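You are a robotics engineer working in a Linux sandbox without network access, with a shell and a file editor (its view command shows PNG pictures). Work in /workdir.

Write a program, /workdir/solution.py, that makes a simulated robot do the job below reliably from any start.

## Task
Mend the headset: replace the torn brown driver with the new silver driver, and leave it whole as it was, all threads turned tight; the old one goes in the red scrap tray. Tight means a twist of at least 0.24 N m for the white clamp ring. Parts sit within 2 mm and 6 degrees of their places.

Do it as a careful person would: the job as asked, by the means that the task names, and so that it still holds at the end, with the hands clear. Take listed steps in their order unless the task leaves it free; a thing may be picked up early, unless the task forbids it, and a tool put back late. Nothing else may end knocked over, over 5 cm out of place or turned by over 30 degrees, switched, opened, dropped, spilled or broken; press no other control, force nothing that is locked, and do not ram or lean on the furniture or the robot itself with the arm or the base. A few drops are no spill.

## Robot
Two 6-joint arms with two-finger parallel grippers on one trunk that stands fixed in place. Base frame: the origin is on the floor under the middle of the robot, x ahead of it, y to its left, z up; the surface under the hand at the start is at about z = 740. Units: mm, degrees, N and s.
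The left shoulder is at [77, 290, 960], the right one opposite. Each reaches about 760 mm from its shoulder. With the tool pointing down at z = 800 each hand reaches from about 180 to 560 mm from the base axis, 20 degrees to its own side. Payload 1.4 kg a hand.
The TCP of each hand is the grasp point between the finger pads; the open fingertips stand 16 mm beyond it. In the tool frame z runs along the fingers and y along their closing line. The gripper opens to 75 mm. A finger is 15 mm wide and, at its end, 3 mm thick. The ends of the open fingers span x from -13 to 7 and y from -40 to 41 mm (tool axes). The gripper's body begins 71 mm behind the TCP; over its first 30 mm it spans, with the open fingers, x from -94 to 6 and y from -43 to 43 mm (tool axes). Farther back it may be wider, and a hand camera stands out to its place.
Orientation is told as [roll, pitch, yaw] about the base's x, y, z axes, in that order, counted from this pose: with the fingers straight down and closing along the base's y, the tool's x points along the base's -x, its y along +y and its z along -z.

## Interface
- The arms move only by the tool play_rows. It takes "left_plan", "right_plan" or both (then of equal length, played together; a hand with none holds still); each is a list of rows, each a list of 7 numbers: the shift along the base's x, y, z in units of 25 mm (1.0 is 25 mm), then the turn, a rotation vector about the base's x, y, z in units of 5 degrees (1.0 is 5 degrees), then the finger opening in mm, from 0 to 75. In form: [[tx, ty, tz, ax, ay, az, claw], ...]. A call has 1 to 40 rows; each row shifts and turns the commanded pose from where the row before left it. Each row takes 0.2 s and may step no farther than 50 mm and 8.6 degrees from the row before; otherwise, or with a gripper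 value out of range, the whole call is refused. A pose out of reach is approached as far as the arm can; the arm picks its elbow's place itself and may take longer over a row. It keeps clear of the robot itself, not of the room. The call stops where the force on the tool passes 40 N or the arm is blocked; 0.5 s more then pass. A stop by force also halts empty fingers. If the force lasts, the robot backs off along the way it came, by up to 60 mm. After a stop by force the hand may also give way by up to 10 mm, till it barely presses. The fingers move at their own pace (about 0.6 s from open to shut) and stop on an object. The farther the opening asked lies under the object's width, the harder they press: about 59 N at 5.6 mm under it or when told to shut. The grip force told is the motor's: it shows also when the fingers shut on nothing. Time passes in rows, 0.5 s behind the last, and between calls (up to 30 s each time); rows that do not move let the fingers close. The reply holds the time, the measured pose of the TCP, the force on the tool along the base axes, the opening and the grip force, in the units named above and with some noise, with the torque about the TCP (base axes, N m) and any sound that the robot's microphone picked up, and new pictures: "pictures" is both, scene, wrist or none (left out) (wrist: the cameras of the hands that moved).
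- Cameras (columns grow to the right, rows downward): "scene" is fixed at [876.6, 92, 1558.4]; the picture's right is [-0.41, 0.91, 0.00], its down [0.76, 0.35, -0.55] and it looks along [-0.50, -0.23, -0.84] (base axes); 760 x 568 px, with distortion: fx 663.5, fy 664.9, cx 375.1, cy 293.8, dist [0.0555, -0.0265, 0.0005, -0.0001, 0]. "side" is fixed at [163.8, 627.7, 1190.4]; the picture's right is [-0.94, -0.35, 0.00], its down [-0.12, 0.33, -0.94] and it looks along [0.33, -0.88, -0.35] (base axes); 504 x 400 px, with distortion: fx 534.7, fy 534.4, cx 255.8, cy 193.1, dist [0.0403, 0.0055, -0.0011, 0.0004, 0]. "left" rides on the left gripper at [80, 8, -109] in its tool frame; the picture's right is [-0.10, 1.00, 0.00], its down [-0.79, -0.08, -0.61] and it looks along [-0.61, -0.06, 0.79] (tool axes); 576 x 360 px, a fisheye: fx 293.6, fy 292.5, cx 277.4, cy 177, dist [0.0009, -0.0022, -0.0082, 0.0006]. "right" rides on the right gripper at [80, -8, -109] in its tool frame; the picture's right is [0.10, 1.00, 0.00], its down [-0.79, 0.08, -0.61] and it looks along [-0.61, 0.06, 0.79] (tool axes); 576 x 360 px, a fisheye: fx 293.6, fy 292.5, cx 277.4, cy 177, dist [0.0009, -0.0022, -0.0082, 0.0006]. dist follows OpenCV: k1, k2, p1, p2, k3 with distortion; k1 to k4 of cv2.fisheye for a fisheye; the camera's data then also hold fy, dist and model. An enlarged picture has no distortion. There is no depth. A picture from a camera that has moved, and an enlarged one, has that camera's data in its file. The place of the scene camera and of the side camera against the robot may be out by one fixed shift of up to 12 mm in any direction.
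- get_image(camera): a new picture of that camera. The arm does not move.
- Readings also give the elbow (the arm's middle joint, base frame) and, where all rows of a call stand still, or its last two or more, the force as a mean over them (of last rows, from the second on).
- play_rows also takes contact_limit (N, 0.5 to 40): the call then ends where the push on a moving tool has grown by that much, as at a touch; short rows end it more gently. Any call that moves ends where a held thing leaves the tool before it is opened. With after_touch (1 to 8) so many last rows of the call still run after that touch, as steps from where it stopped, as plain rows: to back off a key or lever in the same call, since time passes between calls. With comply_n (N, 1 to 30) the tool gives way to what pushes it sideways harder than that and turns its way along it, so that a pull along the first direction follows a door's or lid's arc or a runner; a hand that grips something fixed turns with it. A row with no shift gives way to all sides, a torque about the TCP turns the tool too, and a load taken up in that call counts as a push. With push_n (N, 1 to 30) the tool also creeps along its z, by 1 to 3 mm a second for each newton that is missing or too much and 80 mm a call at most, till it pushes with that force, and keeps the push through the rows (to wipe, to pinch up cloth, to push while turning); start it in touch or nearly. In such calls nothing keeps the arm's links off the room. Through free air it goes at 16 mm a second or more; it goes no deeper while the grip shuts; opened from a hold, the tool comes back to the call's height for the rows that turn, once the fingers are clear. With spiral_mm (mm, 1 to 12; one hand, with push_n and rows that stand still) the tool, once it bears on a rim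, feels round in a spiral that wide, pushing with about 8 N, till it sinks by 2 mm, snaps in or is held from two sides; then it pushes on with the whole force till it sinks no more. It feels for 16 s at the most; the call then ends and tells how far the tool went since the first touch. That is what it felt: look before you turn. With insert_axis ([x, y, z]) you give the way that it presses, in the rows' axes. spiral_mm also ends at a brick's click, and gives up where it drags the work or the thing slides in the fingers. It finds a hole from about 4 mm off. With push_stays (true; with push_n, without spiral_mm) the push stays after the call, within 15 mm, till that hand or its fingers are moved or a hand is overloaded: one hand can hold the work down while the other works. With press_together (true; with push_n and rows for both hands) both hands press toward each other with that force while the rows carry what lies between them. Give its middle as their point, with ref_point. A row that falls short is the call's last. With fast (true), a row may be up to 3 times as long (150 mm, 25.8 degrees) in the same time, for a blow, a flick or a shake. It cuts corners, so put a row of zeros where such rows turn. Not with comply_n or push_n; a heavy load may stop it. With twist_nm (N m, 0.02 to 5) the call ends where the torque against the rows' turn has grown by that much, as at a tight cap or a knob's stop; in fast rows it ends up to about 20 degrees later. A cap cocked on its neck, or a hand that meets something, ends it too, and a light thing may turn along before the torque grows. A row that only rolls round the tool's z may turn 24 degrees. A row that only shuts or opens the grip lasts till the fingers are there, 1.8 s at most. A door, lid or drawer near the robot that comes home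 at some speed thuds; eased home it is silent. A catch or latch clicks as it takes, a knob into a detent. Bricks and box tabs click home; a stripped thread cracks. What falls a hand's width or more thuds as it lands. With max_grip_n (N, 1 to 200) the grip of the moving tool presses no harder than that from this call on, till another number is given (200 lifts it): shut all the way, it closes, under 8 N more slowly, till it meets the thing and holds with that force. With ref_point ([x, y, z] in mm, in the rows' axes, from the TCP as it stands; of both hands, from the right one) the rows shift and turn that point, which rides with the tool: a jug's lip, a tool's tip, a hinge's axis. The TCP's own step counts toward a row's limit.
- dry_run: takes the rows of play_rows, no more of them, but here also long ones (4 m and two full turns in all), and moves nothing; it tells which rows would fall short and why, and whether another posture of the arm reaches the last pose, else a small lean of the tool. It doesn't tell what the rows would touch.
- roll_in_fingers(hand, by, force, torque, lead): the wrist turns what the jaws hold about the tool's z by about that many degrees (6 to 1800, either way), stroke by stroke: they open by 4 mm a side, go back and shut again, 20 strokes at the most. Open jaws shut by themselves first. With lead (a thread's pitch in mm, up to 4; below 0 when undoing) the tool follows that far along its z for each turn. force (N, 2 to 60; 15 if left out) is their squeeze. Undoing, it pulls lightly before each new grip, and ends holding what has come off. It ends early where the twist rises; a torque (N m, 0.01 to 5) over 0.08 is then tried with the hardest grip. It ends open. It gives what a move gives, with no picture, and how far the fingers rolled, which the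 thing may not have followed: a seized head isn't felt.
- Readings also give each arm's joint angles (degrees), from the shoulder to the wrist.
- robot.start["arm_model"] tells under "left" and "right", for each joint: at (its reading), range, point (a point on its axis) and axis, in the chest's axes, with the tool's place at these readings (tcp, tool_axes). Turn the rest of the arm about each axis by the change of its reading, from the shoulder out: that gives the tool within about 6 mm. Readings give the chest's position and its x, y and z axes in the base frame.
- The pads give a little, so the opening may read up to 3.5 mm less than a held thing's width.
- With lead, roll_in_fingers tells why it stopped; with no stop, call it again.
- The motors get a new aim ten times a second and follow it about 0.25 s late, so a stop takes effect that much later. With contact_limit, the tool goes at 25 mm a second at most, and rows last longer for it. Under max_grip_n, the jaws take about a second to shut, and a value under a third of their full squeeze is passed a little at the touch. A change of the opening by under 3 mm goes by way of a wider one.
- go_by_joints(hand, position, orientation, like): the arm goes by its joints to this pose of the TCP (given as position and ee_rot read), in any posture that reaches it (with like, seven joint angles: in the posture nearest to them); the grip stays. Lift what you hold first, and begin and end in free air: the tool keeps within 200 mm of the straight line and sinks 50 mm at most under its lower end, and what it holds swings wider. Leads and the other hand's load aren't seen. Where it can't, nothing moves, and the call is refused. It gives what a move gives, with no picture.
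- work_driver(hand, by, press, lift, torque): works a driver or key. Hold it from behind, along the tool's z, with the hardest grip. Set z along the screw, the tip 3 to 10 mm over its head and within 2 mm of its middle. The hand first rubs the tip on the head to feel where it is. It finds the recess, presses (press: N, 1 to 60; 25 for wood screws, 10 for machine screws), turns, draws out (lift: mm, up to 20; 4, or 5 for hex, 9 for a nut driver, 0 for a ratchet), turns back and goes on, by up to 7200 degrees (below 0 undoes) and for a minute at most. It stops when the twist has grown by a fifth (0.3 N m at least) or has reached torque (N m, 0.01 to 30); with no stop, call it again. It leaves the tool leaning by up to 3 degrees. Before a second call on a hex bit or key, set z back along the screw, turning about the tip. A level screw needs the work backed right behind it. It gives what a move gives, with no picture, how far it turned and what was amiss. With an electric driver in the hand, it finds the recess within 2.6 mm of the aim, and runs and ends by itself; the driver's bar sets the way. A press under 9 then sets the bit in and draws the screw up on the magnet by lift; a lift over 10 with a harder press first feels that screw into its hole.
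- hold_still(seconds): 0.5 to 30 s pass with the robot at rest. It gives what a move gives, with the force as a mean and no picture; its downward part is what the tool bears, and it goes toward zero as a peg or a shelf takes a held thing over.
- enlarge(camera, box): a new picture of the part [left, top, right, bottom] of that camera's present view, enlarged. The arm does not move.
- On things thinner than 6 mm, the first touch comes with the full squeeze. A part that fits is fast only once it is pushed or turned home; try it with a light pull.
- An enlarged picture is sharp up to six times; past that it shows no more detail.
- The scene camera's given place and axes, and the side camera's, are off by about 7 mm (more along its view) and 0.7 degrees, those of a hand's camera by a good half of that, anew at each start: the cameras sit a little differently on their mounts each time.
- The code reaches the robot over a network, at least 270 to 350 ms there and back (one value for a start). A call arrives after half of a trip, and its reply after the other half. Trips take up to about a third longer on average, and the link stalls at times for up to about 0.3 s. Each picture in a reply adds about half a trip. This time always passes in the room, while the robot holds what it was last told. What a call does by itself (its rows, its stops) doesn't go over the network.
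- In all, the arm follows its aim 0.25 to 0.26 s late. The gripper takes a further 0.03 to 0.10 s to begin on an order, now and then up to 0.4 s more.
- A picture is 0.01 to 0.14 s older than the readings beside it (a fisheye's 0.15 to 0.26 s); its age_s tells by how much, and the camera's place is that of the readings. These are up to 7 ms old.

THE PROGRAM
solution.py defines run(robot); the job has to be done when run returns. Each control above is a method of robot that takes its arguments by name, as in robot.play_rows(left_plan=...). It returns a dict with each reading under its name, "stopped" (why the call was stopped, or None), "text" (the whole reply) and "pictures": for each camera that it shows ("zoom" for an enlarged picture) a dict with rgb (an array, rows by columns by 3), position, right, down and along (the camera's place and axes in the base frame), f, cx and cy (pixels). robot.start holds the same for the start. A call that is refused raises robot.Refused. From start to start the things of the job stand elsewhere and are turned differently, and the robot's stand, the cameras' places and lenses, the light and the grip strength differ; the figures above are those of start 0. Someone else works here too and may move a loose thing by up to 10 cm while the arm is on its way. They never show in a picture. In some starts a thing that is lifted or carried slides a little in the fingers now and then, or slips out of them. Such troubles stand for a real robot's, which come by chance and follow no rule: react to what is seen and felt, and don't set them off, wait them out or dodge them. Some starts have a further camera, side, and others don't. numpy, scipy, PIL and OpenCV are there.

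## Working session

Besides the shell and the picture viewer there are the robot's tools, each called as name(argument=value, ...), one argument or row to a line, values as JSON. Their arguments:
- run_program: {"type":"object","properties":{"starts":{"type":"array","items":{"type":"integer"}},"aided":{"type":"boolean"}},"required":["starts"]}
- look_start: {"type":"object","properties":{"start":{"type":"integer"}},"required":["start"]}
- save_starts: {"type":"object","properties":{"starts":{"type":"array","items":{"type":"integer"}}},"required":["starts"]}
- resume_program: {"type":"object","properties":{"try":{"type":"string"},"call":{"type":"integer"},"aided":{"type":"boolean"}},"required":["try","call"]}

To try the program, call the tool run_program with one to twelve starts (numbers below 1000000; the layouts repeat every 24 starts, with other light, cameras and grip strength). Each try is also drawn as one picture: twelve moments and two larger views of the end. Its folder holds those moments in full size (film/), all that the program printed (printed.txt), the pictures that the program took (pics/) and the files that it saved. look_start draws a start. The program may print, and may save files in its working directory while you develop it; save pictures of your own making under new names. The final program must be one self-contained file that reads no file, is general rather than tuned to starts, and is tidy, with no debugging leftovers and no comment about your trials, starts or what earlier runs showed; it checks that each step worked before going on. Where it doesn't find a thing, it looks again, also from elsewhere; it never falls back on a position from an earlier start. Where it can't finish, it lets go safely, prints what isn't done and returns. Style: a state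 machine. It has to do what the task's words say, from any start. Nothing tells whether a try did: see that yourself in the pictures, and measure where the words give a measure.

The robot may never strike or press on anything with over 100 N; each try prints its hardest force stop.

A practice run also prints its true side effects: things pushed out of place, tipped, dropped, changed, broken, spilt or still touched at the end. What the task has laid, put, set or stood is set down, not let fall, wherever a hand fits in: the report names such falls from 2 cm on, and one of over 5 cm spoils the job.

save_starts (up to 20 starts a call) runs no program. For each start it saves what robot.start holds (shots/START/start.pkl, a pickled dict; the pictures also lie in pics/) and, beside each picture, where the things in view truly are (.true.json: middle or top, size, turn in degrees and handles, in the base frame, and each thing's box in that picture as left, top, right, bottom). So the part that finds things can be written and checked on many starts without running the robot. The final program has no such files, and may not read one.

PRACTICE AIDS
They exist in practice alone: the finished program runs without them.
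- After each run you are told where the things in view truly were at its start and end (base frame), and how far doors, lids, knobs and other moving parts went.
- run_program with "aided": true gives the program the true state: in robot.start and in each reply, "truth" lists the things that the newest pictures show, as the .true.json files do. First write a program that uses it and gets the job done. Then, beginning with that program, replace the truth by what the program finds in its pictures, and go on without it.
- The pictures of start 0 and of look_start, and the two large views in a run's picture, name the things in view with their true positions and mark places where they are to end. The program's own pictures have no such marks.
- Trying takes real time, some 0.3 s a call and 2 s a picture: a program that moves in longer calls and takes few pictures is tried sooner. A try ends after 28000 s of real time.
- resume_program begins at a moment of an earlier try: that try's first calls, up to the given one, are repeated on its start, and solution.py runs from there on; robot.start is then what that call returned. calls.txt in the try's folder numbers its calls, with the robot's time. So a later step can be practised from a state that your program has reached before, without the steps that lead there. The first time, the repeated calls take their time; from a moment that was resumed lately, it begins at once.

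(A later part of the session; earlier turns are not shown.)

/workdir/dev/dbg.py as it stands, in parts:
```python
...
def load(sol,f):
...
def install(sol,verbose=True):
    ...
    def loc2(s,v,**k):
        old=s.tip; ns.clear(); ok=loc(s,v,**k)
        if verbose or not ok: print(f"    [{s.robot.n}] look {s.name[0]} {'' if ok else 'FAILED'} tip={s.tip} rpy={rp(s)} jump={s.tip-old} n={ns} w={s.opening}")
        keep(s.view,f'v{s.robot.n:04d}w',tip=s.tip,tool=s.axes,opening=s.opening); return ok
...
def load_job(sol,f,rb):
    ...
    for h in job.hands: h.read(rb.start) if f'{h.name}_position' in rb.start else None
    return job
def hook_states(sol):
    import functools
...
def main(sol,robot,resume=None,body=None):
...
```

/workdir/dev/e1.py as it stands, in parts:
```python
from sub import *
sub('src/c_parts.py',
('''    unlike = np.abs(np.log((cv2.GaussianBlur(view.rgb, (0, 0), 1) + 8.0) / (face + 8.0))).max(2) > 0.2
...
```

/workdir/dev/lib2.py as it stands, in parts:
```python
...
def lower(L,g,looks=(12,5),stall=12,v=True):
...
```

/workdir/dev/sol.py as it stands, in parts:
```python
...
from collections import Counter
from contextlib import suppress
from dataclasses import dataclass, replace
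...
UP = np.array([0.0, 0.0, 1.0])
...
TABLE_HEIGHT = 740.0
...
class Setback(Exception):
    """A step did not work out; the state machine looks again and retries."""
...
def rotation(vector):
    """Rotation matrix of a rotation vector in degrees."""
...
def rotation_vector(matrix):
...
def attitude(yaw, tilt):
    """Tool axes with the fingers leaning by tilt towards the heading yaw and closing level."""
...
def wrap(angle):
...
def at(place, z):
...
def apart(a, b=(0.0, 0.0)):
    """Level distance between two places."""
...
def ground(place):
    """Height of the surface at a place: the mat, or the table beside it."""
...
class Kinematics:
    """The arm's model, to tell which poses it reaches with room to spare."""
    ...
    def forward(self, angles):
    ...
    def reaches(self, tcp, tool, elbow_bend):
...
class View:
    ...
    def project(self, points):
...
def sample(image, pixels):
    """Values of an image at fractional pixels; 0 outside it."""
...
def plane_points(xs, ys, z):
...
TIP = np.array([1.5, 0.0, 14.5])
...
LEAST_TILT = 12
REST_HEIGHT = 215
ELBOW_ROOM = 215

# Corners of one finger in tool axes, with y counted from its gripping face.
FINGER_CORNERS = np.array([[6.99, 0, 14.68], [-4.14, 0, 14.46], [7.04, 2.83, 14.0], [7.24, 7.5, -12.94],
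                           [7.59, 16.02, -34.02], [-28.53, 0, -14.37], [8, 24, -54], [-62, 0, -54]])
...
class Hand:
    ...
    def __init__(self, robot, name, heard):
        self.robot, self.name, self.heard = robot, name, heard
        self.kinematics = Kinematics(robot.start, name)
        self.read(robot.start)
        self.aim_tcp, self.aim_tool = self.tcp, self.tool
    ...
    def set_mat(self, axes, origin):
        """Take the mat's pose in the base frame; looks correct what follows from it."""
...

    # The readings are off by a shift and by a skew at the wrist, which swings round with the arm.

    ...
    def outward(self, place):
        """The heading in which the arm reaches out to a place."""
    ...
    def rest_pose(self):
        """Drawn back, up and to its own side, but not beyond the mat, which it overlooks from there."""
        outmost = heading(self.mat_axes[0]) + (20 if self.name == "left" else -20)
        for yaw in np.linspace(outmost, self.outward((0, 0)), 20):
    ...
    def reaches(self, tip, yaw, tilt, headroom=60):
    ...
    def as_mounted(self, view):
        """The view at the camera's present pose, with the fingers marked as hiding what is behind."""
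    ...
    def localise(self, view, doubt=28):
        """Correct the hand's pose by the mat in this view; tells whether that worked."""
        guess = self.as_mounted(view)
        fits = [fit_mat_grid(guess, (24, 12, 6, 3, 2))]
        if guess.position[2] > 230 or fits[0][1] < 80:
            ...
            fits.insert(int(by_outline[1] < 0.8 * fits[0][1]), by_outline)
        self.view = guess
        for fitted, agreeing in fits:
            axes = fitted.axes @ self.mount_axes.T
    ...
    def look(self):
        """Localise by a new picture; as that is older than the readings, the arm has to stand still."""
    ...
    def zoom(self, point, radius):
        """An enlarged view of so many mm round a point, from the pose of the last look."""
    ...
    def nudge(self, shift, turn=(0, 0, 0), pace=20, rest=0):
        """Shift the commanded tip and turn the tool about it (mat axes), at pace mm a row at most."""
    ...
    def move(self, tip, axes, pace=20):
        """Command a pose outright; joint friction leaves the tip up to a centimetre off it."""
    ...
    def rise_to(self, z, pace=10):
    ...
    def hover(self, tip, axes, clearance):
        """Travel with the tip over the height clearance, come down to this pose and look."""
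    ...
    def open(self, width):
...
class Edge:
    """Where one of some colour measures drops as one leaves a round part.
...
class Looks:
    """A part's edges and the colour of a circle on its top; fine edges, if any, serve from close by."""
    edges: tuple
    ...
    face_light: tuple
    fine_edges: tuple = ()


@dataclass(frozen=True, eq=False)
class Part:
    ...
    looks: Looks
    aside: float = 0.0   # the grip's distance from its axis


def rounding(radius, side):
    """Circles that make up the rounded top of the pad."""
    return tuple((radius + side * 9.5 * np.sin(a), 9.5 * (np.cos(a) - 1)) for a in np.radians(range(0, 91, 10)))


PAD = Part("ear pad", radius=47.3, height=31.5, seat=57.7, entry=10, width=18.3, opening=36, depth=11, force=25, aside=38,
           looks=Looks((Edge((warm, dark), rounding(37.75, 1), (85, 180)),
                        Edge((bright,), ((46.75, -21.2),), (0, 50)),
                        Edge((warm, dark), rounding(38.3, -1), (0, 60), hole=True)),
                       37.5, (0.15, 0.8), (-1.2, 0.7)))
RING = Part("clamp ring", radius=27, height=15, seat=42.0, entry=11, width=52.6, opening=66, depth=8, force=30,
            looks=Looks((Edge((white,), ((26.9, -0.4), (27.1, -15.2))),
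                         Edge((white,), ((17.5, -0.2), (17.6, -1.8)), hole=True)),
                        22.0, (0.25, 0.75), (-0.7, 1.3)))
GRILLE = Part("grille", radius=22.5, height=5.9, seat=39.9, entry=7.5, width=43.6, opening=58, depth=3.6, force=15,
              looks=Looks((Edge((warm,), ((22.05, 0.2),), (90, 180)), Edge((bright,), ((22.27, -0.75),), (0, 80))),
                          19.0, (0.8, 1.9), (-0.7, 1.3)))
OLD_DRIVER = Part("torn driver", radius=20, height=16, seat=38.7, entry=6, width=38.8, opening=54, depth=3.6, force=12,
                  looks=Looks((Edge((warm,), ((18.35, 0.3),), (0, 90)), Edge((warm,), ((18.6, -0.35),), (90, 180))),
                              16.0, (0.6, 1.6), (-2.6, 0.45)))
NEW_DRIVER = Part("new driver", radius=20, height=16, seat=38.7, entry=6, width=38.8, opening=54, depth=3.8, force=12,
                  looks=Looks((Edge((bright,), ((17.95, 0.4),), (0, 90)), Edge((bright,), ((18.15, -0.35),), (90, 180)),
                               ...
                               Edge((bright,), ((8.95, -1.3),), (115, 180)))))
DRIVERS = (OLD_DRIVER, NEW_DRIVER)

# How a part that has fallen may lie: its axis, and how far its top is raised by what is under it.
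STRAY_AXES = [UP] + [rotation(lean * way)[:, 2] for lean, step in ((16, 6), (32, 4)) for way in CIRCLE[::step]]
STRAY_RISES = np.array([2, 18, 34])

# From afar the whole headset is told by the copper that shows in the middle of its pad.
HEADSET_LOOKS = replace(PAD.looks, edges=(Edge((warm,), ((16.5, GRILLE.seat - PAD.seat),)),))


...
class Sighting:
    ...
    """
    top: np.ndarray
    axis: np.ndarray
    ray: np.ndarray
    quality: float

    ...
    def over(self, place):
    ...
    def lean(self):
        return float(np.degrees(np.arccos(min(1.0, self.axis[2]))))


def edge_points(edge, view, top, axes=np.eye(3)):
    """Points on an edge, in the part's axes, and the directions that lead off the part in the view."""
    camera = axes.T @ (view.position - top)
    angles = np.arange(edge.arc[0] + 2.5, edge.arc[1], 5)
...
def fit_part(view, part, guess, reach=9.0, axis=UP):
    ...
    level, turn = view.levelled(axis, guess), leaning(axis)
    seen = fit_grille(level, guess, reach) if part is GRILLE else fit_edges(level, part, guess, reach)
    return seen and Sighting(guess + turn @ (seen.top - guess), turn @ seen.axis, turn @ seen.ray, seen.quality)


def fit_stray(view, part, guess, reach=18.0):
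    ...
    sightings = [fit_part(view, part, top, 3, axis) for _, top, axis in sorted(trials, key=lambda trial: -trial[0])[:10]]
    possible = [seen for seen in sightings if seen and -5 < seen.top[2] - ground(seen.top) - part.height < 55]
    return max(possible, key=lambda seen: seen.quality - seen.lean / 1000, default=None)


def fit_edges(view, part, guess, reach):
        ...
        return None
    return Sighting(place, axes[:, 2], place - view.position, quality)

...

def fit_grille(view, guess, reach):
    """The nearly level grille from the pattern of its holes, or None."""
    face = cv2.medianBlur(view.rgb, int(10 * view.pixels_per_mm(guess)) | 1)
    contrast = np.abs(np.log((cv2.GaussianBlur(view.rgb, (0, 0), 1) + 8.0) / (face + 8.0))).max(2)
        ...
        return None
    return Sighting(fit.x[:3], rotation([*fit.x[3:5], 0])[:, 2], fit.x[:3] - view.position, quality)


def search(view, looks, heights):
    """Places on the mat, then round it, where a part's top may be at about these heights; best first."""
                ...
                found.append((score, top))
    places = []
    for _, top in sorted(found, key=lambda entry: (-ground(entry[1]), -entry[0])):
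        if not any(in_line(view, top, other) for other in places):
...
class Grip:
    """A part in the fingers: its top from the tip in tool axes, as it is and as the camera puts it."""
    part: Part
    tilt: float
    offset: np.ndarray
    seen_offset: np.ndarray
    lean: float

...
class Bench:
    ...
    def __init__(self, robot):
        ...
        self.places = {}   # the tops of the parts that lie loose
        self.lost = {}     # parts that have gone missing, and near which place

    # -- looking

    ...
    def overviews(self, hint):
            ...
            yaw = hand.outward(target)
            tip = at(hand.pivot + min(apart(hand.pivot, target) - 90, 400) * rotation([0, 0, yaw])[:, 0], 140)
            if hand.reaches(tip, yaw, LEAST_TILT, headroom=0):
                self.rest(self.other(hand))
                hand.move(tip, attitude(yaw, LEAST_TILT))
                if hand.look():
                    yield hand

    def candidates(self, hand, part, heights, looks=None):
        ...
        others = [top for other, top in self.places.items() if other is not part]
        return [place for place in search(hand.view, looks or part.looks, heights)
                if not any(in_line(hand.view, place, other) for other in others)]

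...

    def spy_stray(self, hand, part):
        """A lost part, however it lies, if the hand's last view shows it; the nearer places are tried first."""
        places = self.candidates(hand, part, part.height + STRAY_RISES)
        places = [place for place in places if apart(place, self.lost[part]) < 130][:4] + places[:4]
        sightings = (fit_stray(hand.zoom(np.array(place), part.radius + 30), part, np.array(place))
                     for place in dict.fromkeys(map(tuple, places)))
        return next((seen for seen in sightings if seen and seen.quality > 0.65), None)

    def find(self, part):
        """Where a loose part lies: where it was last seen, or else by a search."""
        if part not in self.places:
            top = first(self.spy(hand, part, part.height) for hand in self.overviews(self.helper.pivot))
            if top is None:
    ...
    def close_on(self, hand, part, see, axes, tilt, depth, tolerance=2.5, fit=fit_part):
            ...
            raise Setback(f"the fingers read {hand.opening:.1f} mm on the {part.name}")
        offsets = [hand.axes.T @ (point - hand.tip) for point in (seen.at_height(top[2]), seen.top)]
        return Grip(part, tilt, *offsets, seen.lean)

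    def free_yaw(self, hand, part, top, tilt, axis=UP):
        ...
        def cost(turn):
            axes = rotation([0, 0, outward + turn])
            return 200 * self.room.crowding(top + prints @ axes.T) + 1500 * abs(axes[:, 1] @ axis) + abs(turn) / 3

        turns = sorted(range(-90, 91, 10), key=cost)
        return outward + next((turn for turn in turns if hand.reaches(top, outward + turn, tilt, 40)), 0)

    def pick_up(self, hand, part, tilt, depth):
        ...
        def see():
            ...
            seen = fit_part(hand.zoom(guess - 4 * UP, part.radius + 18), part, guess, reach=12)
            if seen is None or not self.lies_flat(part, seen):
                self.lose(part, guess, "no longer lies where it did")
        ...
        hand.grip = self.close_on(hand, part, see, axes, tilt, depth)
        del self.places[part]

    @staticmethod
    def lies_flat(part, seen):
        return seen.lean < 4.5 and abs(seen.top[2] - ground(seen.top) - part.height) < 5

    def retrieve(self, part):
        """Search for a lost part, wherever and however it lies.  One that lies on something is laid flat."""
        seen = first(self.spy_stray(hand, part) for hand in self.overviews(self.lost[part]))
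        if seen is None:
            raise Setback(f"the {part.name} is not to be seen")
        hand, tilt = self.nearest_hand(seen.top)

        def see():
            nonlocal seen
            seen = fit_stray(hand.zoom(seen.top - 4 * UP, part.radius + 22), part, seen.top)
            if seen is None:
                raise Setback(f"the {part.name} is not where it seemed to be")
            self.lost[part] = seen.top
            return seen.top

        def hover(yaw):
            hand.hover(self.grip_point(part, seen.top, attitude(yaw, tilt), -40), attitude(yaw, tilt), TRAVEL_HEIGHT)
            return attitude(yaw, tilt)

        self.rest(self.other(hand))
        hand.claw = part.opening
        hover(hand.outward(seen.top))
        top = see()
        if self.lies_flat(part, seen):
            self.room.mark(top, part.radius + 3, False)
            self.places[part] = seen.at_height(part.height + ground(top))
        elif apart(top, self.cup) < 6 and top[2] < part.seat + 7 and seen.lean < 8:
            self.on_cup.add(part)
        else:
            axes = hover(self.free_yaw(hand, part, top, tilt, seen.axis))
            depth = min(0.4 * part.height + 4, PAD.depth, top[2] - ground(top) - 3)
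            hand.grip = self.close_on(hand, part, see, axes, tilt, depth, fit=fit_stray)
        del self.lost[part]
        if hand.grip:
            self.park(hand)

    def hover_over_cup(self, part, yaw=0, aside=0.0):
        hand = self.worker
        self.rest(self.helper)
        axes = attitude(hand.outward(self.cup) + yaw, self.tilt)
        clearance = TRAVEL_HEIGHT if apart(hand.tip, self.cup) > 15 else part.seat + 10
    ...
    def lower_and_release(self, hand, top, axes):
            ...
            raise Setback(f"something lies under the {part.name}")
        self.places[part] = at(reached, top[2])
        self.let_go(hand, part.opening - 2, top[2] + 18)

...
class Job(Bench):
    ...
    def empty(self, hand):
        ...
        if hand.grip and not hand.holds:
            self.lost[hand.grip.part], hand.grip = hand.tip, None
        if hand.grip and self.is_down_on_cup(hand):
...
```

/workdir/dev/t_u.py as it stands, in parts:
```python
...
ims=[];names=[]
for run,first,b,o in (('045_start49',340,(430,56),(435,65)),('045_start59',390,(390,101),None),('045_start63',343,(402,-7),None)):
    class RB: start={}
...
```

View /workdir/dev/m.png

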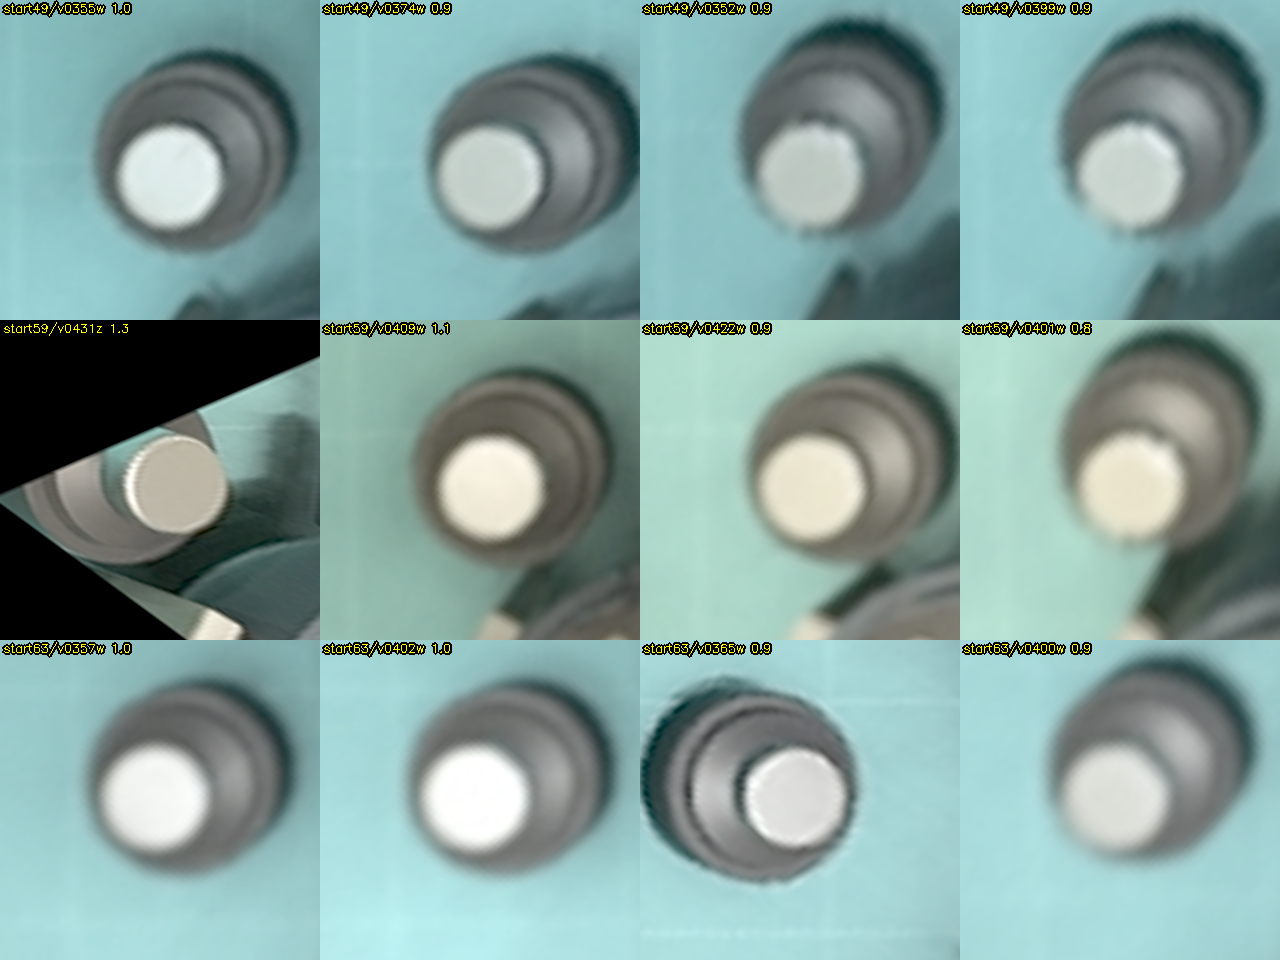

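```bash
cd /workdir/dev; cat > e2.py <<'E'
from sub import *
sub('src/c_parts.py',
('''    """A part's edges and the colour of a circle on its top; fine edges, if any, serve from close by."""''',
 '''    """A part's edges and the colour of a circle on its top; fine edges or holes, if any, serve from close by."""'''),
('''    fine_edges: tuple = ()
''','''    fine_edges: tuple = ()
    holes_depth: float = None
'''),
('''    aside: float = 0.0   # the grip's distance from its axis
''','''    aside: float = 0.0   # the grip's distance from its axis
    upright: "Part" = None   # for a part that lies upside down, the same part the right way up

    @property
    def kind(self):
        return self.upright or self

    def upturned(self, depth, **looks):
        return replace(self, name=f"upturned {self.name}", depth=depth, looks=replace(self.looks, **looks), upright=self)

    def rise(self, top):
        """How far it is above the ground with its top at this place; 0 within what the camera can tell."""
        rise = top[2] - ground(top) - self.height
        return rise if abs(rise) > min(5, 0.4 * self.height) else 0
'''),
('''                          19.0, (0.8, 1.9), (-0.7, 1.3)))''','''                          19.0, (0.8, 1.9), (-1.0, 1.3), holes_depth=0))'''),
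('''DRIVERS = (OLD_DRIVER, NEW_DRIVER)
''','''DRIVERS = (OLD_DRIVER, NEW_DRIVER)

UPTURNED = [RING.upturned(8, face_radius=25.4, edges=(RING.looks.edges[0],
                                                      Edge((white,), ((24.0, 0), (17.5, -13.2), (17.6, -15)), hole=True))),
            GRILLE.upturned(3.6, holes_depth=4.6),
            *(driver.upturned(12, face_radius=6.5, face_warmth=(0.15, 0.8), face_light=(-0.7, 1.3), fine_edges=(),
                              edges=(Edge((bright,), ((10.3, -0.2),)), Edge((warm, dark), ((19.7, -8), (19.7, -16)))))
              for driver in DRIVERS)]
'''),
('''    top: np.ndarray
    axis: np.ndarray
    ray: np.ndarray
''','''    part: Part
    top: np.ndarray
    axis: np.ndarray
    ray: np.ndarray
'''),
('''        return float(np.degrees(np.arccos(min(1.0, self.axis[2]))))
''','''        return float(np.degrees(np.arccos(min(1.0, self.axis[2]))))

    @property
    def lies_flat(self):
        return self.lean < 4.5 and self.part.rise(self.top) == 0
'''),
('''    seen = fit_grille(level, guess, reach) if part is GRILLE else fit_edges(level, part, guess, reach)
    return seen and Sighting(guess + turn @ (seen.top - guess), turn @ seen.axis, turn @ seen.ray, seen.quality)
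''','''    seen = (fit_edges if part.looks.holes_depth is None else fit_holes)(level, part, guess, reach)
    return seen and replace(seen, top=guess + turn @ (seen.top - guess), axis=turn @ seen.axis, ray=turn @ seen.ray)
'''),
('''    possible = [seen for seen in sightings if seen and -5 < seen.top[2] - ground(seen.top) - part.height < 55]
    return max(possible, key=lambda seen: seen.quality - seen.lean / 1000, default=None)
''','''    return likeliest(seen for seen in sightings if seen and 0 <= part.rise(seen.top) < 55)


def likeliest(sightings):
    """The best of these sightings, if any; of equal ones, the more level and the lower."""
    return max(filter(None, sightings), key=lambda seen: seen.quality - (seen.lean + 5 * seen.top[2]) / 1000, default=None)


def sides(part):
    return [part, *(upturned for upturned in UPTURNED if upturned.upright is part)]
'''),
('''    return Sighting(place, axes[:, 2], place - view.position, quality)''','''    return Sighting(part, place, axes[:, 2], place - view.position, quality)'''),
('''def fit_grille(view, guess, reach):
    """The nearly level grille from the pattern of its holes, or None."""
''','''def fit_holes(view, part, guess, reach):
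    """The nearly level grille from the pattern of its holes, or None."""
    guess = guess - part.looks.holes_depth * UP
'''),
('''    return Sighting(fit.x[:3], rotation([*fit.x[3:5], 0])[:, 2], fit.x[:3] - view.position, quality)
''','''    axis = rotation([*fit.x[3:5], 0])[:, 2]
    return Sighting(part, fit.x[:3] + part.looks.holes_depth * axis, axis, fit.x[:3] - view.position, quality)
'''),
)
between('src/c_parts.py','def search(view, looks, heights):','    places = []\n    for _, top in sorted(found','''def search(view, looks, heights, fallen=None):
    """Places on the mat, then round it, where a part's top may be at about these heights; best first.

    Near the place where it has fallen, if it has, it may lean.
    """
    found = []
    tiles = [plane_points(np.arange(-175, 176, 50), np.arange(-425, 426, 50), z).reshape(-1, 3) for z in heights]
    for middle in np.vstack(tiles):
        pixels = view.project(middle + plane_points(*[np.arange(-30, 31, 6)] * 2, 0))
        if sample((view.clear > 0) & ~view.mat, pixels).mean() > 0.04:
            axes = STRAY_AXES if fallen is not None and apart(middle, fallen) < STRAY_RANGE else [UP]
            found += likenesses(view, looks, middle, 25, 2.5, axes)
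''')
sub('src/c_parts.py',("    for _, top in sorted(found, key","    for _, top, _ in sorted(found, key"),
('''# How a part that has fallen may lie: its axis, and how far its top is raised by what is under it.
''','''# How a part that has fallen may lie: its axis, how far it is raised by what is under it, and how far off.
'''),
('''STRAY_RISES = np.array([2, 18, 34])
''','''STRAY_RISES = np.array([2, 18, 34])
STRAY_RANGE = 130
'''))
sub('src/a_base.py',('from contextlib import suppress','from contextlib import contextmanager, suppress'))
sub('src/b_hand.py',
('''ELBOW_ROOM = 215
''','''ELBOW_ROOM = 215
MEETING_POINT = np.array([460.0, 0.0, TABLE_HEIGHT + 220])
MEETING_DEPTH = 35
'''),
('''        self.kinematics = Kinematics(robot.start, name)
''','''        self.side = 1 if name == "left" else -1
        self.over_mat = True
        self.kinematics = Kinematics(robot.start, name)
'''),
('''(20 if self.name == "left" else -20)''','''20 * self.side'''),
('''    # The readings are off by a shift''','''    @contextmanager
    def sideways(self):
        """Steer for a while in a frame whose z points from the meeting point to the hand's own side."""
        kept = self.mat_axes, self.mat_origin, self.skew, self.tip_fix
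        axes = rotation([-90 * self.side, 0, 0])
        self.set_mat(axes, MEETING_POINT - MEETING_DEPTH * axes[:, 2])
        self.over_mat = False
        try:
            yield
        finally:
            self.mat_axes, self.mat_origin, self.skew, self.tip_fix = kept
            self.over_mat = True

    # The readings are off by a shift'''),
('''        guess = self.as_mounted(view)
        fits =''','''        guess = self.view = self.as_mounted(view)
        if not self.over_mat:
            return False
        fits ='''),
('''        self.view = guess
        for fitted''','''        for fitted'''))
sub('src/d_job.py',
('''        self.lost = {}     # parts that have gone missing, and near which place
''','''        self.lost = {}     # parts that have gone missing, and near which place
        self.tried = []    # the headings of the grips that have failed since the last good one
'''),
('''            tip = at(hand.pivot + min(apart(hand.pivot, target) - 90, 400) * rotation([0, 0, yaw])[:, 0], 140)
            if hand.reaches(tip, yaw, LEAST_TILT, headroom=0):
                self.rest(self.other(hand))
                hand.move(tip, attitude(yaw, LEAST_TILT))
                if hand.look():
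                    yield hand
''','''            tip = at(hand.pivot + np.clip(apart(hand.pivot, target) - 90, 220, 400) * rotation([0, 0, yaw])[:, 0], 140)
            if hand.reaches(tip, yaw, LEAST_TILT, headroom=0):
                self.rest(self.other(hand))
                hand.rise_to(TRAVEL_HEIGHT)
                with suppress(Setback):
                    hand.move(tip, attitude(yaw, LEAST_TILT))
                if hand.look():
                    yield hand
'''),
('''        return [place for place in search(hand.view, looks or part.looks, heights)
''','''        return [place for place in search(hand.view, looks or part.looks, heights, self.lost.get(part.kind))
'''),
('''        del self.places[part]

    @staticmethod
    def lies_flat(part, seen):
        return seen.lean < 4.5 and abs(seen.top[2] - ground(seen.top) - part.height) < 5
''','''        del self.places[part]
'''),
('''not self.lies_flat(part, seen):''','''not seen.lies_flat:'''),
('''        offsets = [hand.axes.T @ (point - hand.tip) for point in (seen.at_height(top[2]), seen.top)]
''','''        self.tried.clear()
        offsets = [hand.axes.T @ (point - hand.tip) for point in (seen.at_height(top[2]), seen.top)]
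'''),
('''            return 200 * self.room.crowding(top + prints @ axes.T) + 1500 * abs(axes[:, 1] @ axis) + abs(turn) / 3

        turns = sorted(range(-90, 91, 10), key=cost)
        return outward + next((turn for turn in turns if hand.reaches(top, outward + turn, tilt, 40)), 0)
''','''            return (200 * self.room.crowding(top + prints @ axes.T) + 1500 * abs(axes[:, 1] @ axis) + abs(turn) / 3
                    + 60 * sum(abs(wrap(outward + turn - yaw)) < 25 for yaw in self.tried))

        turns = sorted(range(-90, 91, 10), key=cost)
        self.tried.append(outward + next((turn for turn in turns if hand.reaches(top, outward + turn, tilt, 40)), 0))
        return self.tried[-1]
'''),
('''        self.places[part] = at(reached, top[2])
''','''        (self.lost if part.upright else self.places)[part.kind] = at(reached, top[2])
'''),
('''            self.lost[hand.grip.part], hand.grip = hand.tip, None''','''            self.lost[hand.grip.part.kind], hand.grip = hand.tip, None'''),
)
between('src/d_job.py','    def spy_stray(self, hand, part):','    def find(self, part):','''    def spy_stray(self, hand, part):
        """Where the hand's last view seems to show a lost part, however it lies; the nearer places first."""
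        sightings = []
        for side in sides(part):
            places = self.candidates(hand, side, side.height + STRAY_RISES)
            near = [place for place in places if apart(place, self.lost[part]) < STRAY_RANGE]
            for place in map(np.array, dict.fromkeys(map(tuple, near[:3] + places[:2]))):
                sightings.append(fit_stray(hand.zoom(place, side.radius + 30), side, place))
        sightings = [seen for seen in sightings if seen and seen.quality > 0.65]
        return sorted(sightings, key=lambda seen: apart(seen.top, self.lost[part]) / 500 - seen.quality)

''')
between('src/d_job.py','    def retrieve(self, part):','    def hover_over_cup(','''    def retrieve(self, part):
        """Search for a lost part from one place after another, and go up to whatever looks like it."""
        for watcher in self.overviews(self.lost[part]):
            for glimpse in self.spy_stray(watcher, part)[:2]:
                seen = None
                with suppress(Setback):
                    hand, tilt = self.nearest_hand(glimpse.top)
                    self.rest(self.other(hand))
                    self.hover_over(hand, glimpse, hand.outward(glimpse.top), tilt)
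                    view = hand.zoom(glimpse.top - 4 * UP, part.radius + 22)
                    seen = likeliest(fit_stray(view, side, glimpse.top) for side in sides(part))
                if seen and seen.quality > 0.65:
                    return self.set_right(hand, seen, tilt)
        raise Setback(f"the {part.name} is not to be seen")

    def hover_over(self, hand, seen, yaw, tilt):
        hand.claw, axes = seen.part.opening, attitude(yaw, tilt)
        hand.hover(self.grip_point(seen.part, seen.top, axes, -40), axes, TRAVEL_HEIGHT)
        return axes

    @staticmethod
    def follow(hand, seen):
        """A function that sees this part, which may lean, anew each time and gives its top."""
        def see():
            nonlocal seen
            part = seen.part
            seen = fit_stray(hand.zoom(seen.top - 4 * UP, part.radius + 22), part, seen.top)
            if seen is None:
                raise Setback(f"the {part.name} is not where it seemed to be")
            return seen.top
        return see

    def set_right(self, hand, seen, tilt):
        """Note where a part has been found.  One that leans, lies on something or is upturned is laid out anew."""
        part, top = seen.part, seen.top
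        self.lost[part.kind] = top
        if seen.lies_flat and not part.upright:
            self.room.mark(top, part.radius + 3, False)
            self.places[part] = seen.at_height(part.height + ground(top))
        elif apart(top, self.cup) < 6 and top[2] < part.seat + 7 and seen.lean < 8 and not part.upright:
            self.on_cup.add(part)
        else:
            axes = self.hover_over(hand, seen, self.free_yaw(hand, part, top, tilt, seen.axis), tilt)
            depth = min(part.depth + 4 * (part is not PAD), top[2] - ground(top) - 3)
            hand.grip = self.close_on(hand, part, self.follow(hand, seen), axes, tilt, depth, fit=fit_stray)
        del self.lost[part.kind]
        if part.upright:
            hand = self.turn_over(hand)
        if hand.grip:
            self.park(hand)

    def turn_over(self, giver):
        """Pass an upturned part to the other hand, which takes it by its top; gives that hand."""
        taker, part = self.other(giver), giver.grip.part.upright
        top = (MEETING_DEPTH + part.height / 2) * UP
        for hand in self.hands:
            self.rest(hand)
        try:
            with giver.sideways(), taker.sideways():
                axes = attitude(-135 * giver.side, giver.grip.tilt)
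                giver.move(top - axes @ giver.grip.offset, axes)
                taker.claw, axes = part.opening + 6, attitude(-45 * taker.side, LEAST_TILT)
                taker.move(top + 90 * UP, axes)
                taker.nudge(-45 * UP, pace=11, rest=1)
                taker.look()
                try:
                    seen = fit_stray(taker.zoom(top, part.radius + 35), part, top, 30)
                    if seen is None:
                        raise Setback(f"the {part.name} is not seen in the other hand")
                    taker.grip = self.close_on(taker, part, self.follow(taker, seen), axes, LEAST_TILT, part.depth + 1,
                                               fit=fit_stray)
                finally:
                    self.let_go(giver if taker.grip else taker, part.opening + 6, top[2] + 70)
        finally:
            for hand in sorted(self.hands, key=lambda hand: hand.grip is not None):
                self.rest(hand)
        taker.look()
        self.see_held(taker, taker.grip)
        return taker

''')
E
python3 e2.py && python3 build.py && grep -n "fit_grille\|def over\|\.over(" sol.py dbg.py
```

```text
sol.py:878:    def over(self, place):
sol.py:1286:    def overviews(self, hint):
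sol.py:1960:            return self.fit_grille if self.done["fit the new driver"] else self.take_grille_off
sol.py:2017:        return self.fit_grille
sol.py:2019:    def fit_grille(self):
dbg.py:75:STATES='recover get_bearings loosen_pad take_pad_off unscrew_ring take_ring_off take_grille_off take_old_driver_out scrap_old_driver check_tray fit_new_driver fit_grille set_ring_on tighten_ring undo_ring fit_pad'.split()
```

```bash
cd /workdir/dev; python3 - <<'E'
from sub import *
between('src/c_parts.py','    def over(self, place):','    @property\n    def lean(self):','')
sub('dbg.py',("    return job\n","    job.__dict__.setdefault('tried',[])\n    for h in job.hands: h.side=1 if h.name=='left' else -1; h.over_mat=True\n    return job\n"),
("{'' if ok else 'FAILED'}","{'' if ok else 'FAILED' if s.over_mat else 'side'}"))
E
python3 build.py; cat > ../solution.py <<'E'
import sys; sys.path.insert(0,'/workdir/dev')
import sol,dbg,numpy as np,traceback
from sol import *
def body(job):
    job.worker.grip=None; job.worker.claw=54; job.worker.rise_to(90); job.lost[OLD_DRIVER]=job.worker.tip
    for twin in UPTURNED[::-1][:1]+UPTURNED[:2]:
      try:
        part=twin.upright; print('TEST',part.name)
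        top=job.find(part); hand,tilt=job.nearest_hand(top)
        job.pick_up(hand,part,tilt,part.depth)
        hand.grip.part=replace(part,upright=twin)
        job.park(job.turn_over(hand))
        print('  flipped; retrieve')
        job.retrieve(part)
        print('  ok')
      except Setback as e:
        print('  SETBACK',e); return
def run(robot): dbg.main(sol,robot,resume=('045_start49',339),body=body)
E
```

```text
(no output)
```

resume_program(
  try="045_start49",
  call=339,
  aided=true,
)

```text
start 49: the program ran to its end; ended at 558 s after 37 calls; force stops 0; side effects: hs driver is still touched; picture: runs/047_start49/film.png
truly, at the start (base frame, mm): new silver driver middle [484.0, -186.0, 760.0], turned 64.0 degrees; copper grille middle [497.0, 95.0, 789.0], turned -90.0 degrees; white clamp ring middle [497.0, 95.0, 787.0], turned -90.0 degrees; grey ear pad middle [497.0, 95.0, 793.0], turned -90.0 degrees; torn brown driver middle [497.0, 95.0, 783.0], turned -90.0 degrees; scrap top [395.0, -215.0, 756.0], turned -90.0 degrees; red scrap tray middle [395.0, -215.0, 763.0], turned -90.0 degrees; teal work board middle [435.0, 65.0, 756.0], turned -90.0 degrees; one-ear headset middle [437.0, 98.0, 768.0], turned -90.0 degrees
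truly, at the end (base frame, mm): new silver driver middle [290.0, -272.0, 961.0], turned 70.0 degrees; copper grille middle [494.0, 269.0, 755.0], turned -68.0 degrees; white clamp ring middle [381.0, 285.0, 760.0], turned 3.0 degrees; grey ear pad middle [357.0, 182.0, 767.0], turned -84.0 degrees; torn brown driver middle [440.0, 70.0, 764.0], turned -77.0 degrees; scrap top [395.0, -215.0, 756.0], turned -90.0 degrees; red scrap tray middle [395.0, -215.0, 763.0], turned -90.0 degrees; one-ear headset middle [438.0, 96.0, 768.0], turned -90.0 degrees; teal work board middle [435.0, 65.0, 756.0], turned -90.0 degrees
TEST new driver
  SETBACK the right arm was stopped: out of reach
```

```bash
cd /workdir/dev; cat ../runs/047_start49/log.txt | cut -c1-1300 | tail -12
```

```text
    [351] look r  tip=[  52.2 -253.3   47.2] rpy=[ -0.9 -12.2  34.6] jump=[-2.3 -0.9 -0.1] n=[289] w=54.0
      fit new driver: guess=[  49.1 -251.1   16. ] top=[  49.3 -250.7   15.5] at_h=[  49.  -250.9   16. ] lean=0.8 q=0.89
    [356] descend () {'above': 12.8} ok=True steps=3 tip-goal=[-0.3  0.2 14.1]
    [357] look r  tip=[  50.1 -251.    26.3] rpy=[ -0.1 -11.6  34.9] jump=[ 0.4 -1.1 -0. ] n=[246] w=54.0
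      fit new driver: guess=[  49.  -250.9   16. ] top=[  49.4 -250.6   15.4] at_h=[  49. -251.   16.] lean=0.4 q=0.97
    [359] descend () {'above': 7.3} ok=True steps=1 tip-goal=[ 0.7 -0.5  8.8]
    [363] descend () {'stall': 3} ok=True steps=4 tip-goal=[-0.4  0.1  0.4]
    [368] shut 12 w=39.0 moved=[-0.  -0.  -0.1] lag=[ 1.  -0.9  2. ]
    [369] look r  tip=[  49.9 -249.7   12.4] rpy=[ -0.2 -11.8  35.1] jump=[-0.4  0.9 -0.3] n=[213] w=39.0
      fit new driver: guess=[  49. -251.   16.] top=[  49.3 -250.    15. ] at_h=[  48.5 -250.7   16. ] lean=0.8 q=0.99
    TEXT t: 552.0 | left_position: [281.6, 382.3, 982.3] | left_ee_rot: [1.0, -13.1, -12.8] | left_force: [-1.2, -2.0, -0.4] | left_wrist_torque: [0.01, -0.04, 0.02] | left_gripper_width: 75.1 | left_finger_force: 0.1 | left_joint angles: [-19.2, -10.4, 0.0, 112.6, 66.2, 83.9, -31.3] | left_elbow: [32.8, 291.4, 1221.5] | right_position: [447.3, -40.3, 962.9] | right_ee_rot: [-95.1, -50.4, -174.2] | right_force: [-2.3, -0.1, 1.5] | right_wrist_torque: [-0.04, 0.07, -0.04] | right_gripper_width: 38.9 | right_finger_force: 7.9 | right_joint angles: [14.0, 33.7, 0.0, 126.9, -85.6, 12.6, -24.8] | right_elbow: [220.0, -258.0, 1182.4] | right hand out of reach, approached as far as the arm can: row 20 (row 20: joint 4 at its end (1 is at the shoulder); short by 7.0 mm and 3.0 degrees) | right joints allow a turn about the tool's z of: [140.0, -20.0] | chest position: [0.1, -0.1, 959.9] | chest axes: [[1.0, 0.0, 0.0], [0.0, 1.0, 0.0], [0.0, 0.0, 1.0]]
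  SETBACK the right arm was stopped: out of reach
```

```bash
cd /workdir/dev; cat > t_ho.py <<'E'
import sol,pickle,glob,numpy as np
from sol import *
np.set_printoptions(precision=0,suppress=True,linewidth=200)
st=pickle.load(open(sorted(glob.glob('/workdir/shots/*/start.pkl'))[0],'rb'))
def ik(k,tcp,tool,angles=None):
    a=k.rest.copy() if angles is None else angles.copy()
    for _ in range(60):
        now,nt,J=k.forward(a); e=np.r_[tcp-now,3*rotation_vector(tool@nt.T)]
        if np.linalg.norm(e)<0.5: return a
        s=J.T@np.linalg.solve(J@J.T+0.03*np.eye(6),e); a+=s*min(1,20/np.abs(s).max()); a[2]=max(a[2],15)
k=Kinematics(st,'left'); F=rotation([-90,0,0])
for x,z in ((460,960),(520,960),(480,920),(540,920)):
  print(x,z)
  for yaw in (30,15,0,-15,-30,-45,-75,-90,-105,-120,-135):
    out=[]
    for tilt,back in ((12,0),(12,90),(30,0)):
        tool=F@attitude(yaw,tilt); tip=np.array([x,back,z]); a=ik(k,tip-tool@TIP,tool,np.array([16,42,113,-65,16,30.]))
        out.append(f"{a} m={np.min(np.r_[a-k.low,k.high-a])+5:.0f}" if a is not None else None)
    print('  ',yaw,*out)
E
python3 t_ho.py
```

```text
460 960
   30 [ 16.  39. 114. -50.  27. 107.] m=11 [  3.  35. 117. -39.  15.  97.] m=13 [ 19.  26. 125. -41.  47. 103.] m=15
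   15 [ 16.  40. 115. -58.  27.  99.] m=19 [  3.  37. 119. -54.  15.  93.] m=13 [ 19.  29. 128. -58.  49.  96.] m=22
   0 [ 16.  41. 115. -66.  28.  90.] m=22 [  3.  39. 119. -69.  15.  90.] m=13 [ 19.  34. 129. -74.  49.  90.] m=14
   -15 [ 16.  42. 115. -74.  27.  81.] m=14 [  3.  42. 119. -82.  15.  87.] m=6 [ 19.  40. 128. -88.  49.  84.] m=-0
   -30 [ 16.  44. 114. -81.  27.  73.] m=7 [  3.  45. 117. -96.  15.  84.] m=-8 [  19.   46.  125. -101.   47.   77.] m=-13
   -45 [ 16.  45. 114. -89.  26.  64.] m=-1 [   3.   48.  115. -108.   15.   80.] m=-20 [  18.   52.  120. -113.   45.   72.] m=-25
   -75 [  16.   48.  112. -103.   22.   46.] m=-15 [   3.   54.  108. -133.   13.   76.] m=-45 [  17.   62.  107. -131.   38.   62.] m=-43
   -90 [  16.   49.  112. -108.   20.   36.] m=-20 [   3.   57.  103. -144.   12.   74.] m=-56 [  17.   67.   98. -138.   34.   59.] m=-50
   -105 [  16.   50.  111. -114.   17.   26.] m=-26 [   3.   59.   98. -156.   12.   73.] m=-68 [  16.   71.   88. -145.   30.   57.] m=-57
   -120 [  16.   51.  110. -118.   14.   15.] m=-30 [   3.   61.   92. -167.   11.   74.] m=-79 [  16.   75.   77. -152.   26.   57.] m=-64
   -135 [  16.   52.  110. -120.   11.    2.] m=-32 [   3.   63.   86. -180.   10.   76.] m=-92 [  15.   79.   64. -160.   22.   59.] m=-72
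520 960
   30 [ 14.  48.  96. -40.  25. 106.] m=12 [  3.  45.  99. -30.  15.  96.] m=13 [ 16.  35. 109. -33.  45. 101.] m=17
   15 [ 14.  49.  97. -48.  25.  98.] m=20 [  3.  46. 101. -44.  15.  93.] m=13 [ 16.  38. 112. -50.  46.  96.] m=22
   0 [ 14.  50.  97. -57.  26.  90.] m=24 [  3.  48. 101. -59.  15.  90.] m=13 [ 16.  42. 114. -65.  46.  90.] m=23
   -15 [ 14.  51.  97. -65.  25.  82.] m=23 [  3.  50. 101. -73.  15.  87.] m=13 [ 16.  47. 113. -80.  46.  84.] m=8
   -30 [ 14.  52.  96. -73.  25.  74.] m=15 [  3.  53.  99. -86.  15.  84.] m=2 [ 16.  52. 109. -92.  45.  79.] m=-4
   -45 [ 14.  54.  96. -81.  24.  65.] m=7 [  3.  56.  96. -99.  14.  82.] m=-11 [  16.   58.  104. -103.   43.   73.] m=-15
   -75 [ 14.  56.  93. -95.  20.  49.] m=-7 [   3.   62.   88. -122.   13.   77.] m=-34 [  15.   70.   87. -121.   37.   65.] m=-33
   -90 [  14.   58.   92. -101.   18.   40.] m=-13 [   3.   66.   82. -134.   12.   76.] m=-46 [  15.   75.   76. -128.   33.   62.] m=-40
   -105 [  14.   59.   90. -107.   16.   31.] m=-19 [   3.   69.   75. -144.   12.   75.] m=-56 [  14.   81.   62. -133.   29.   61.] m=-45
   -120 [  14.   61.   89. -113.   13.   21.] m=-25 [   3.   72.   67. -155.   11.   76.] m=-67 [  14.   89.   43. -137.   26.   61.] m=-49
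   -135 [  14.   62.   88. -116.   10.   10.] m=-28 [   3.   76.   58. -166.   10.   78.] m=-78 None
480 920
   30 [ 15.  48. 108. -53.  26. 107.] m=11 [  3.  45. 112. -43.  15.  97.] m=13 [ 18.  36. 121. -47.  46. 102.] m=16
   15 [ 15.  49. 108. -61.  27.  99.] m=19 [  3.  47. 113. -58.  15.  93.] m=13 [ 18.  40. 123. -63.  48.  96.] m=22
   0 [ 15.  51. 108. -69.  27.  90.] m=19 [  3.  49. 113. -72.  15.  90.] m=13 [ 18.  45. 124. -78.  48.  90.] m=10
   -15 [ 15.  52. 108. -77.  27.  81.] m=11 [  3.  52. 112. -85.  15.  87.] m=3 [ 18.  50. 122. -92.  48.  84.] m=-4
   -30 [ 15.  53. 107. -85.  26.  73.] m=3 [  3.  55. 110. -98.  15.  84.] m=-10 [  18.   56.  118. -104.   46.   78.] m=-16
   -45 [ 15.  55. 107. -92.  25.  64.] m=-4 [   3.   58.  107. -111.   14.   81.] m=-23 [  17.   62.  112. -115.   44.   72.] m=-27
   -75 [  15.   58.  105. -105.   22.   47.] m=-17 [   3.   64.   99. -134.   13.   76.] m=-46 [  17.   72.   96. -131.   37.   63.] m=-43
   -90 [  15.   59.  103. -111.   19.   37.] m=-23 [   3.   66.   94. -145.   12.   75.] m=-57 [  16.   77.   86. -138.   34.   60.] m=-50
   -105 [  15.   60.  102. -117.   17.   28.] m=-29 [   3.   69.   88. -156.   12.   74.] m=-68 [  16.   81.   75. -144.   30.   58.] m=-56
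   -120 [  15.   61.  101. -121.   14.   17.] m=-33 [   3.   71.   81. -167.   11.   75.] m=-79 [  15.   86.   62. -150.   26.   58.] m=-62
   -135 [  15.   62.  101. -124.   11.    5.] m=-36 [   3.   73.   75. -179.   10.   76.] m=-91 [  15.   92.   45. -155.   22.   61.] m=-67
540 920
   30 [ 13.  57.  89. -41.  24. 106.] m=12 [  3.  54.  93. -32.  14.  96.] m=12 [ 15.  44. 104. -37.  44. 101.] m=17
   15 [ 13.  58.  89. -50.  25.  98.] m=20 [  3.  55.  94. -47.  15.  93.] m=13 [ 16.  47. 107. -53.  45.  96.] m=22
   0 [ 13.  59.  89. -58.  25.  90.] m=23 [  3.  57.  94. -61.  15.  90.] m=13 [ 16.  51. 107. -68.  46.  90.] m=20
   -15 [ 13.  60.  89. -66.  25.  82.] m=22 [  3.  59.  93. -75.  15.  87.] m=13 [ 16.  56. 105. -82.  45.  84.] m=6
   -30 [ 13.  62.  88. -75.  24.  74.] m=13 [  3.  62.  90. -87.  14.  84.] m=1 [ 15.  62. 101. -94.  44.  79.] m=-6
   -45 [ 13.  63.  87. -82.  23.  66.] m=6 [   3.   65.   87. -100.   14.   82.] m=-12 [  15.   68.   94. -104.   42.   74.] m=-16
   -75 [ 13.  66.  84. -96.  20.  50.] m=-8 [   3.   72.   77. -122.   13.   78.] m=-34 [  15.   80.   75. -119.   36.   66.] m=-31
   -90 [  13.   68.   82. -103.   18.   41.] m=-15 [   3.   76.   70. -133.   12.   76.] m=-45 [  14.   87.   61. -124.   33.   63.] m=-36
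   -105 [  13.   70.   80. -109.   15.   33.] m=-21 [   3.   80.   61. -142.   12.   76.] m=-54 [  14.   96.   41. -127.   29.   62.] m=-39
   -120 [  13.   71.   78. -114.   13.   23.] m=-26 [   3.   84.   51. -152.   11.   77.] m=-64 None
   -135 [  13.   73.   76. -118.   10.   14.] m=-30 [   3.   90.   37. -160.   10.   78.] m=-72 None
```

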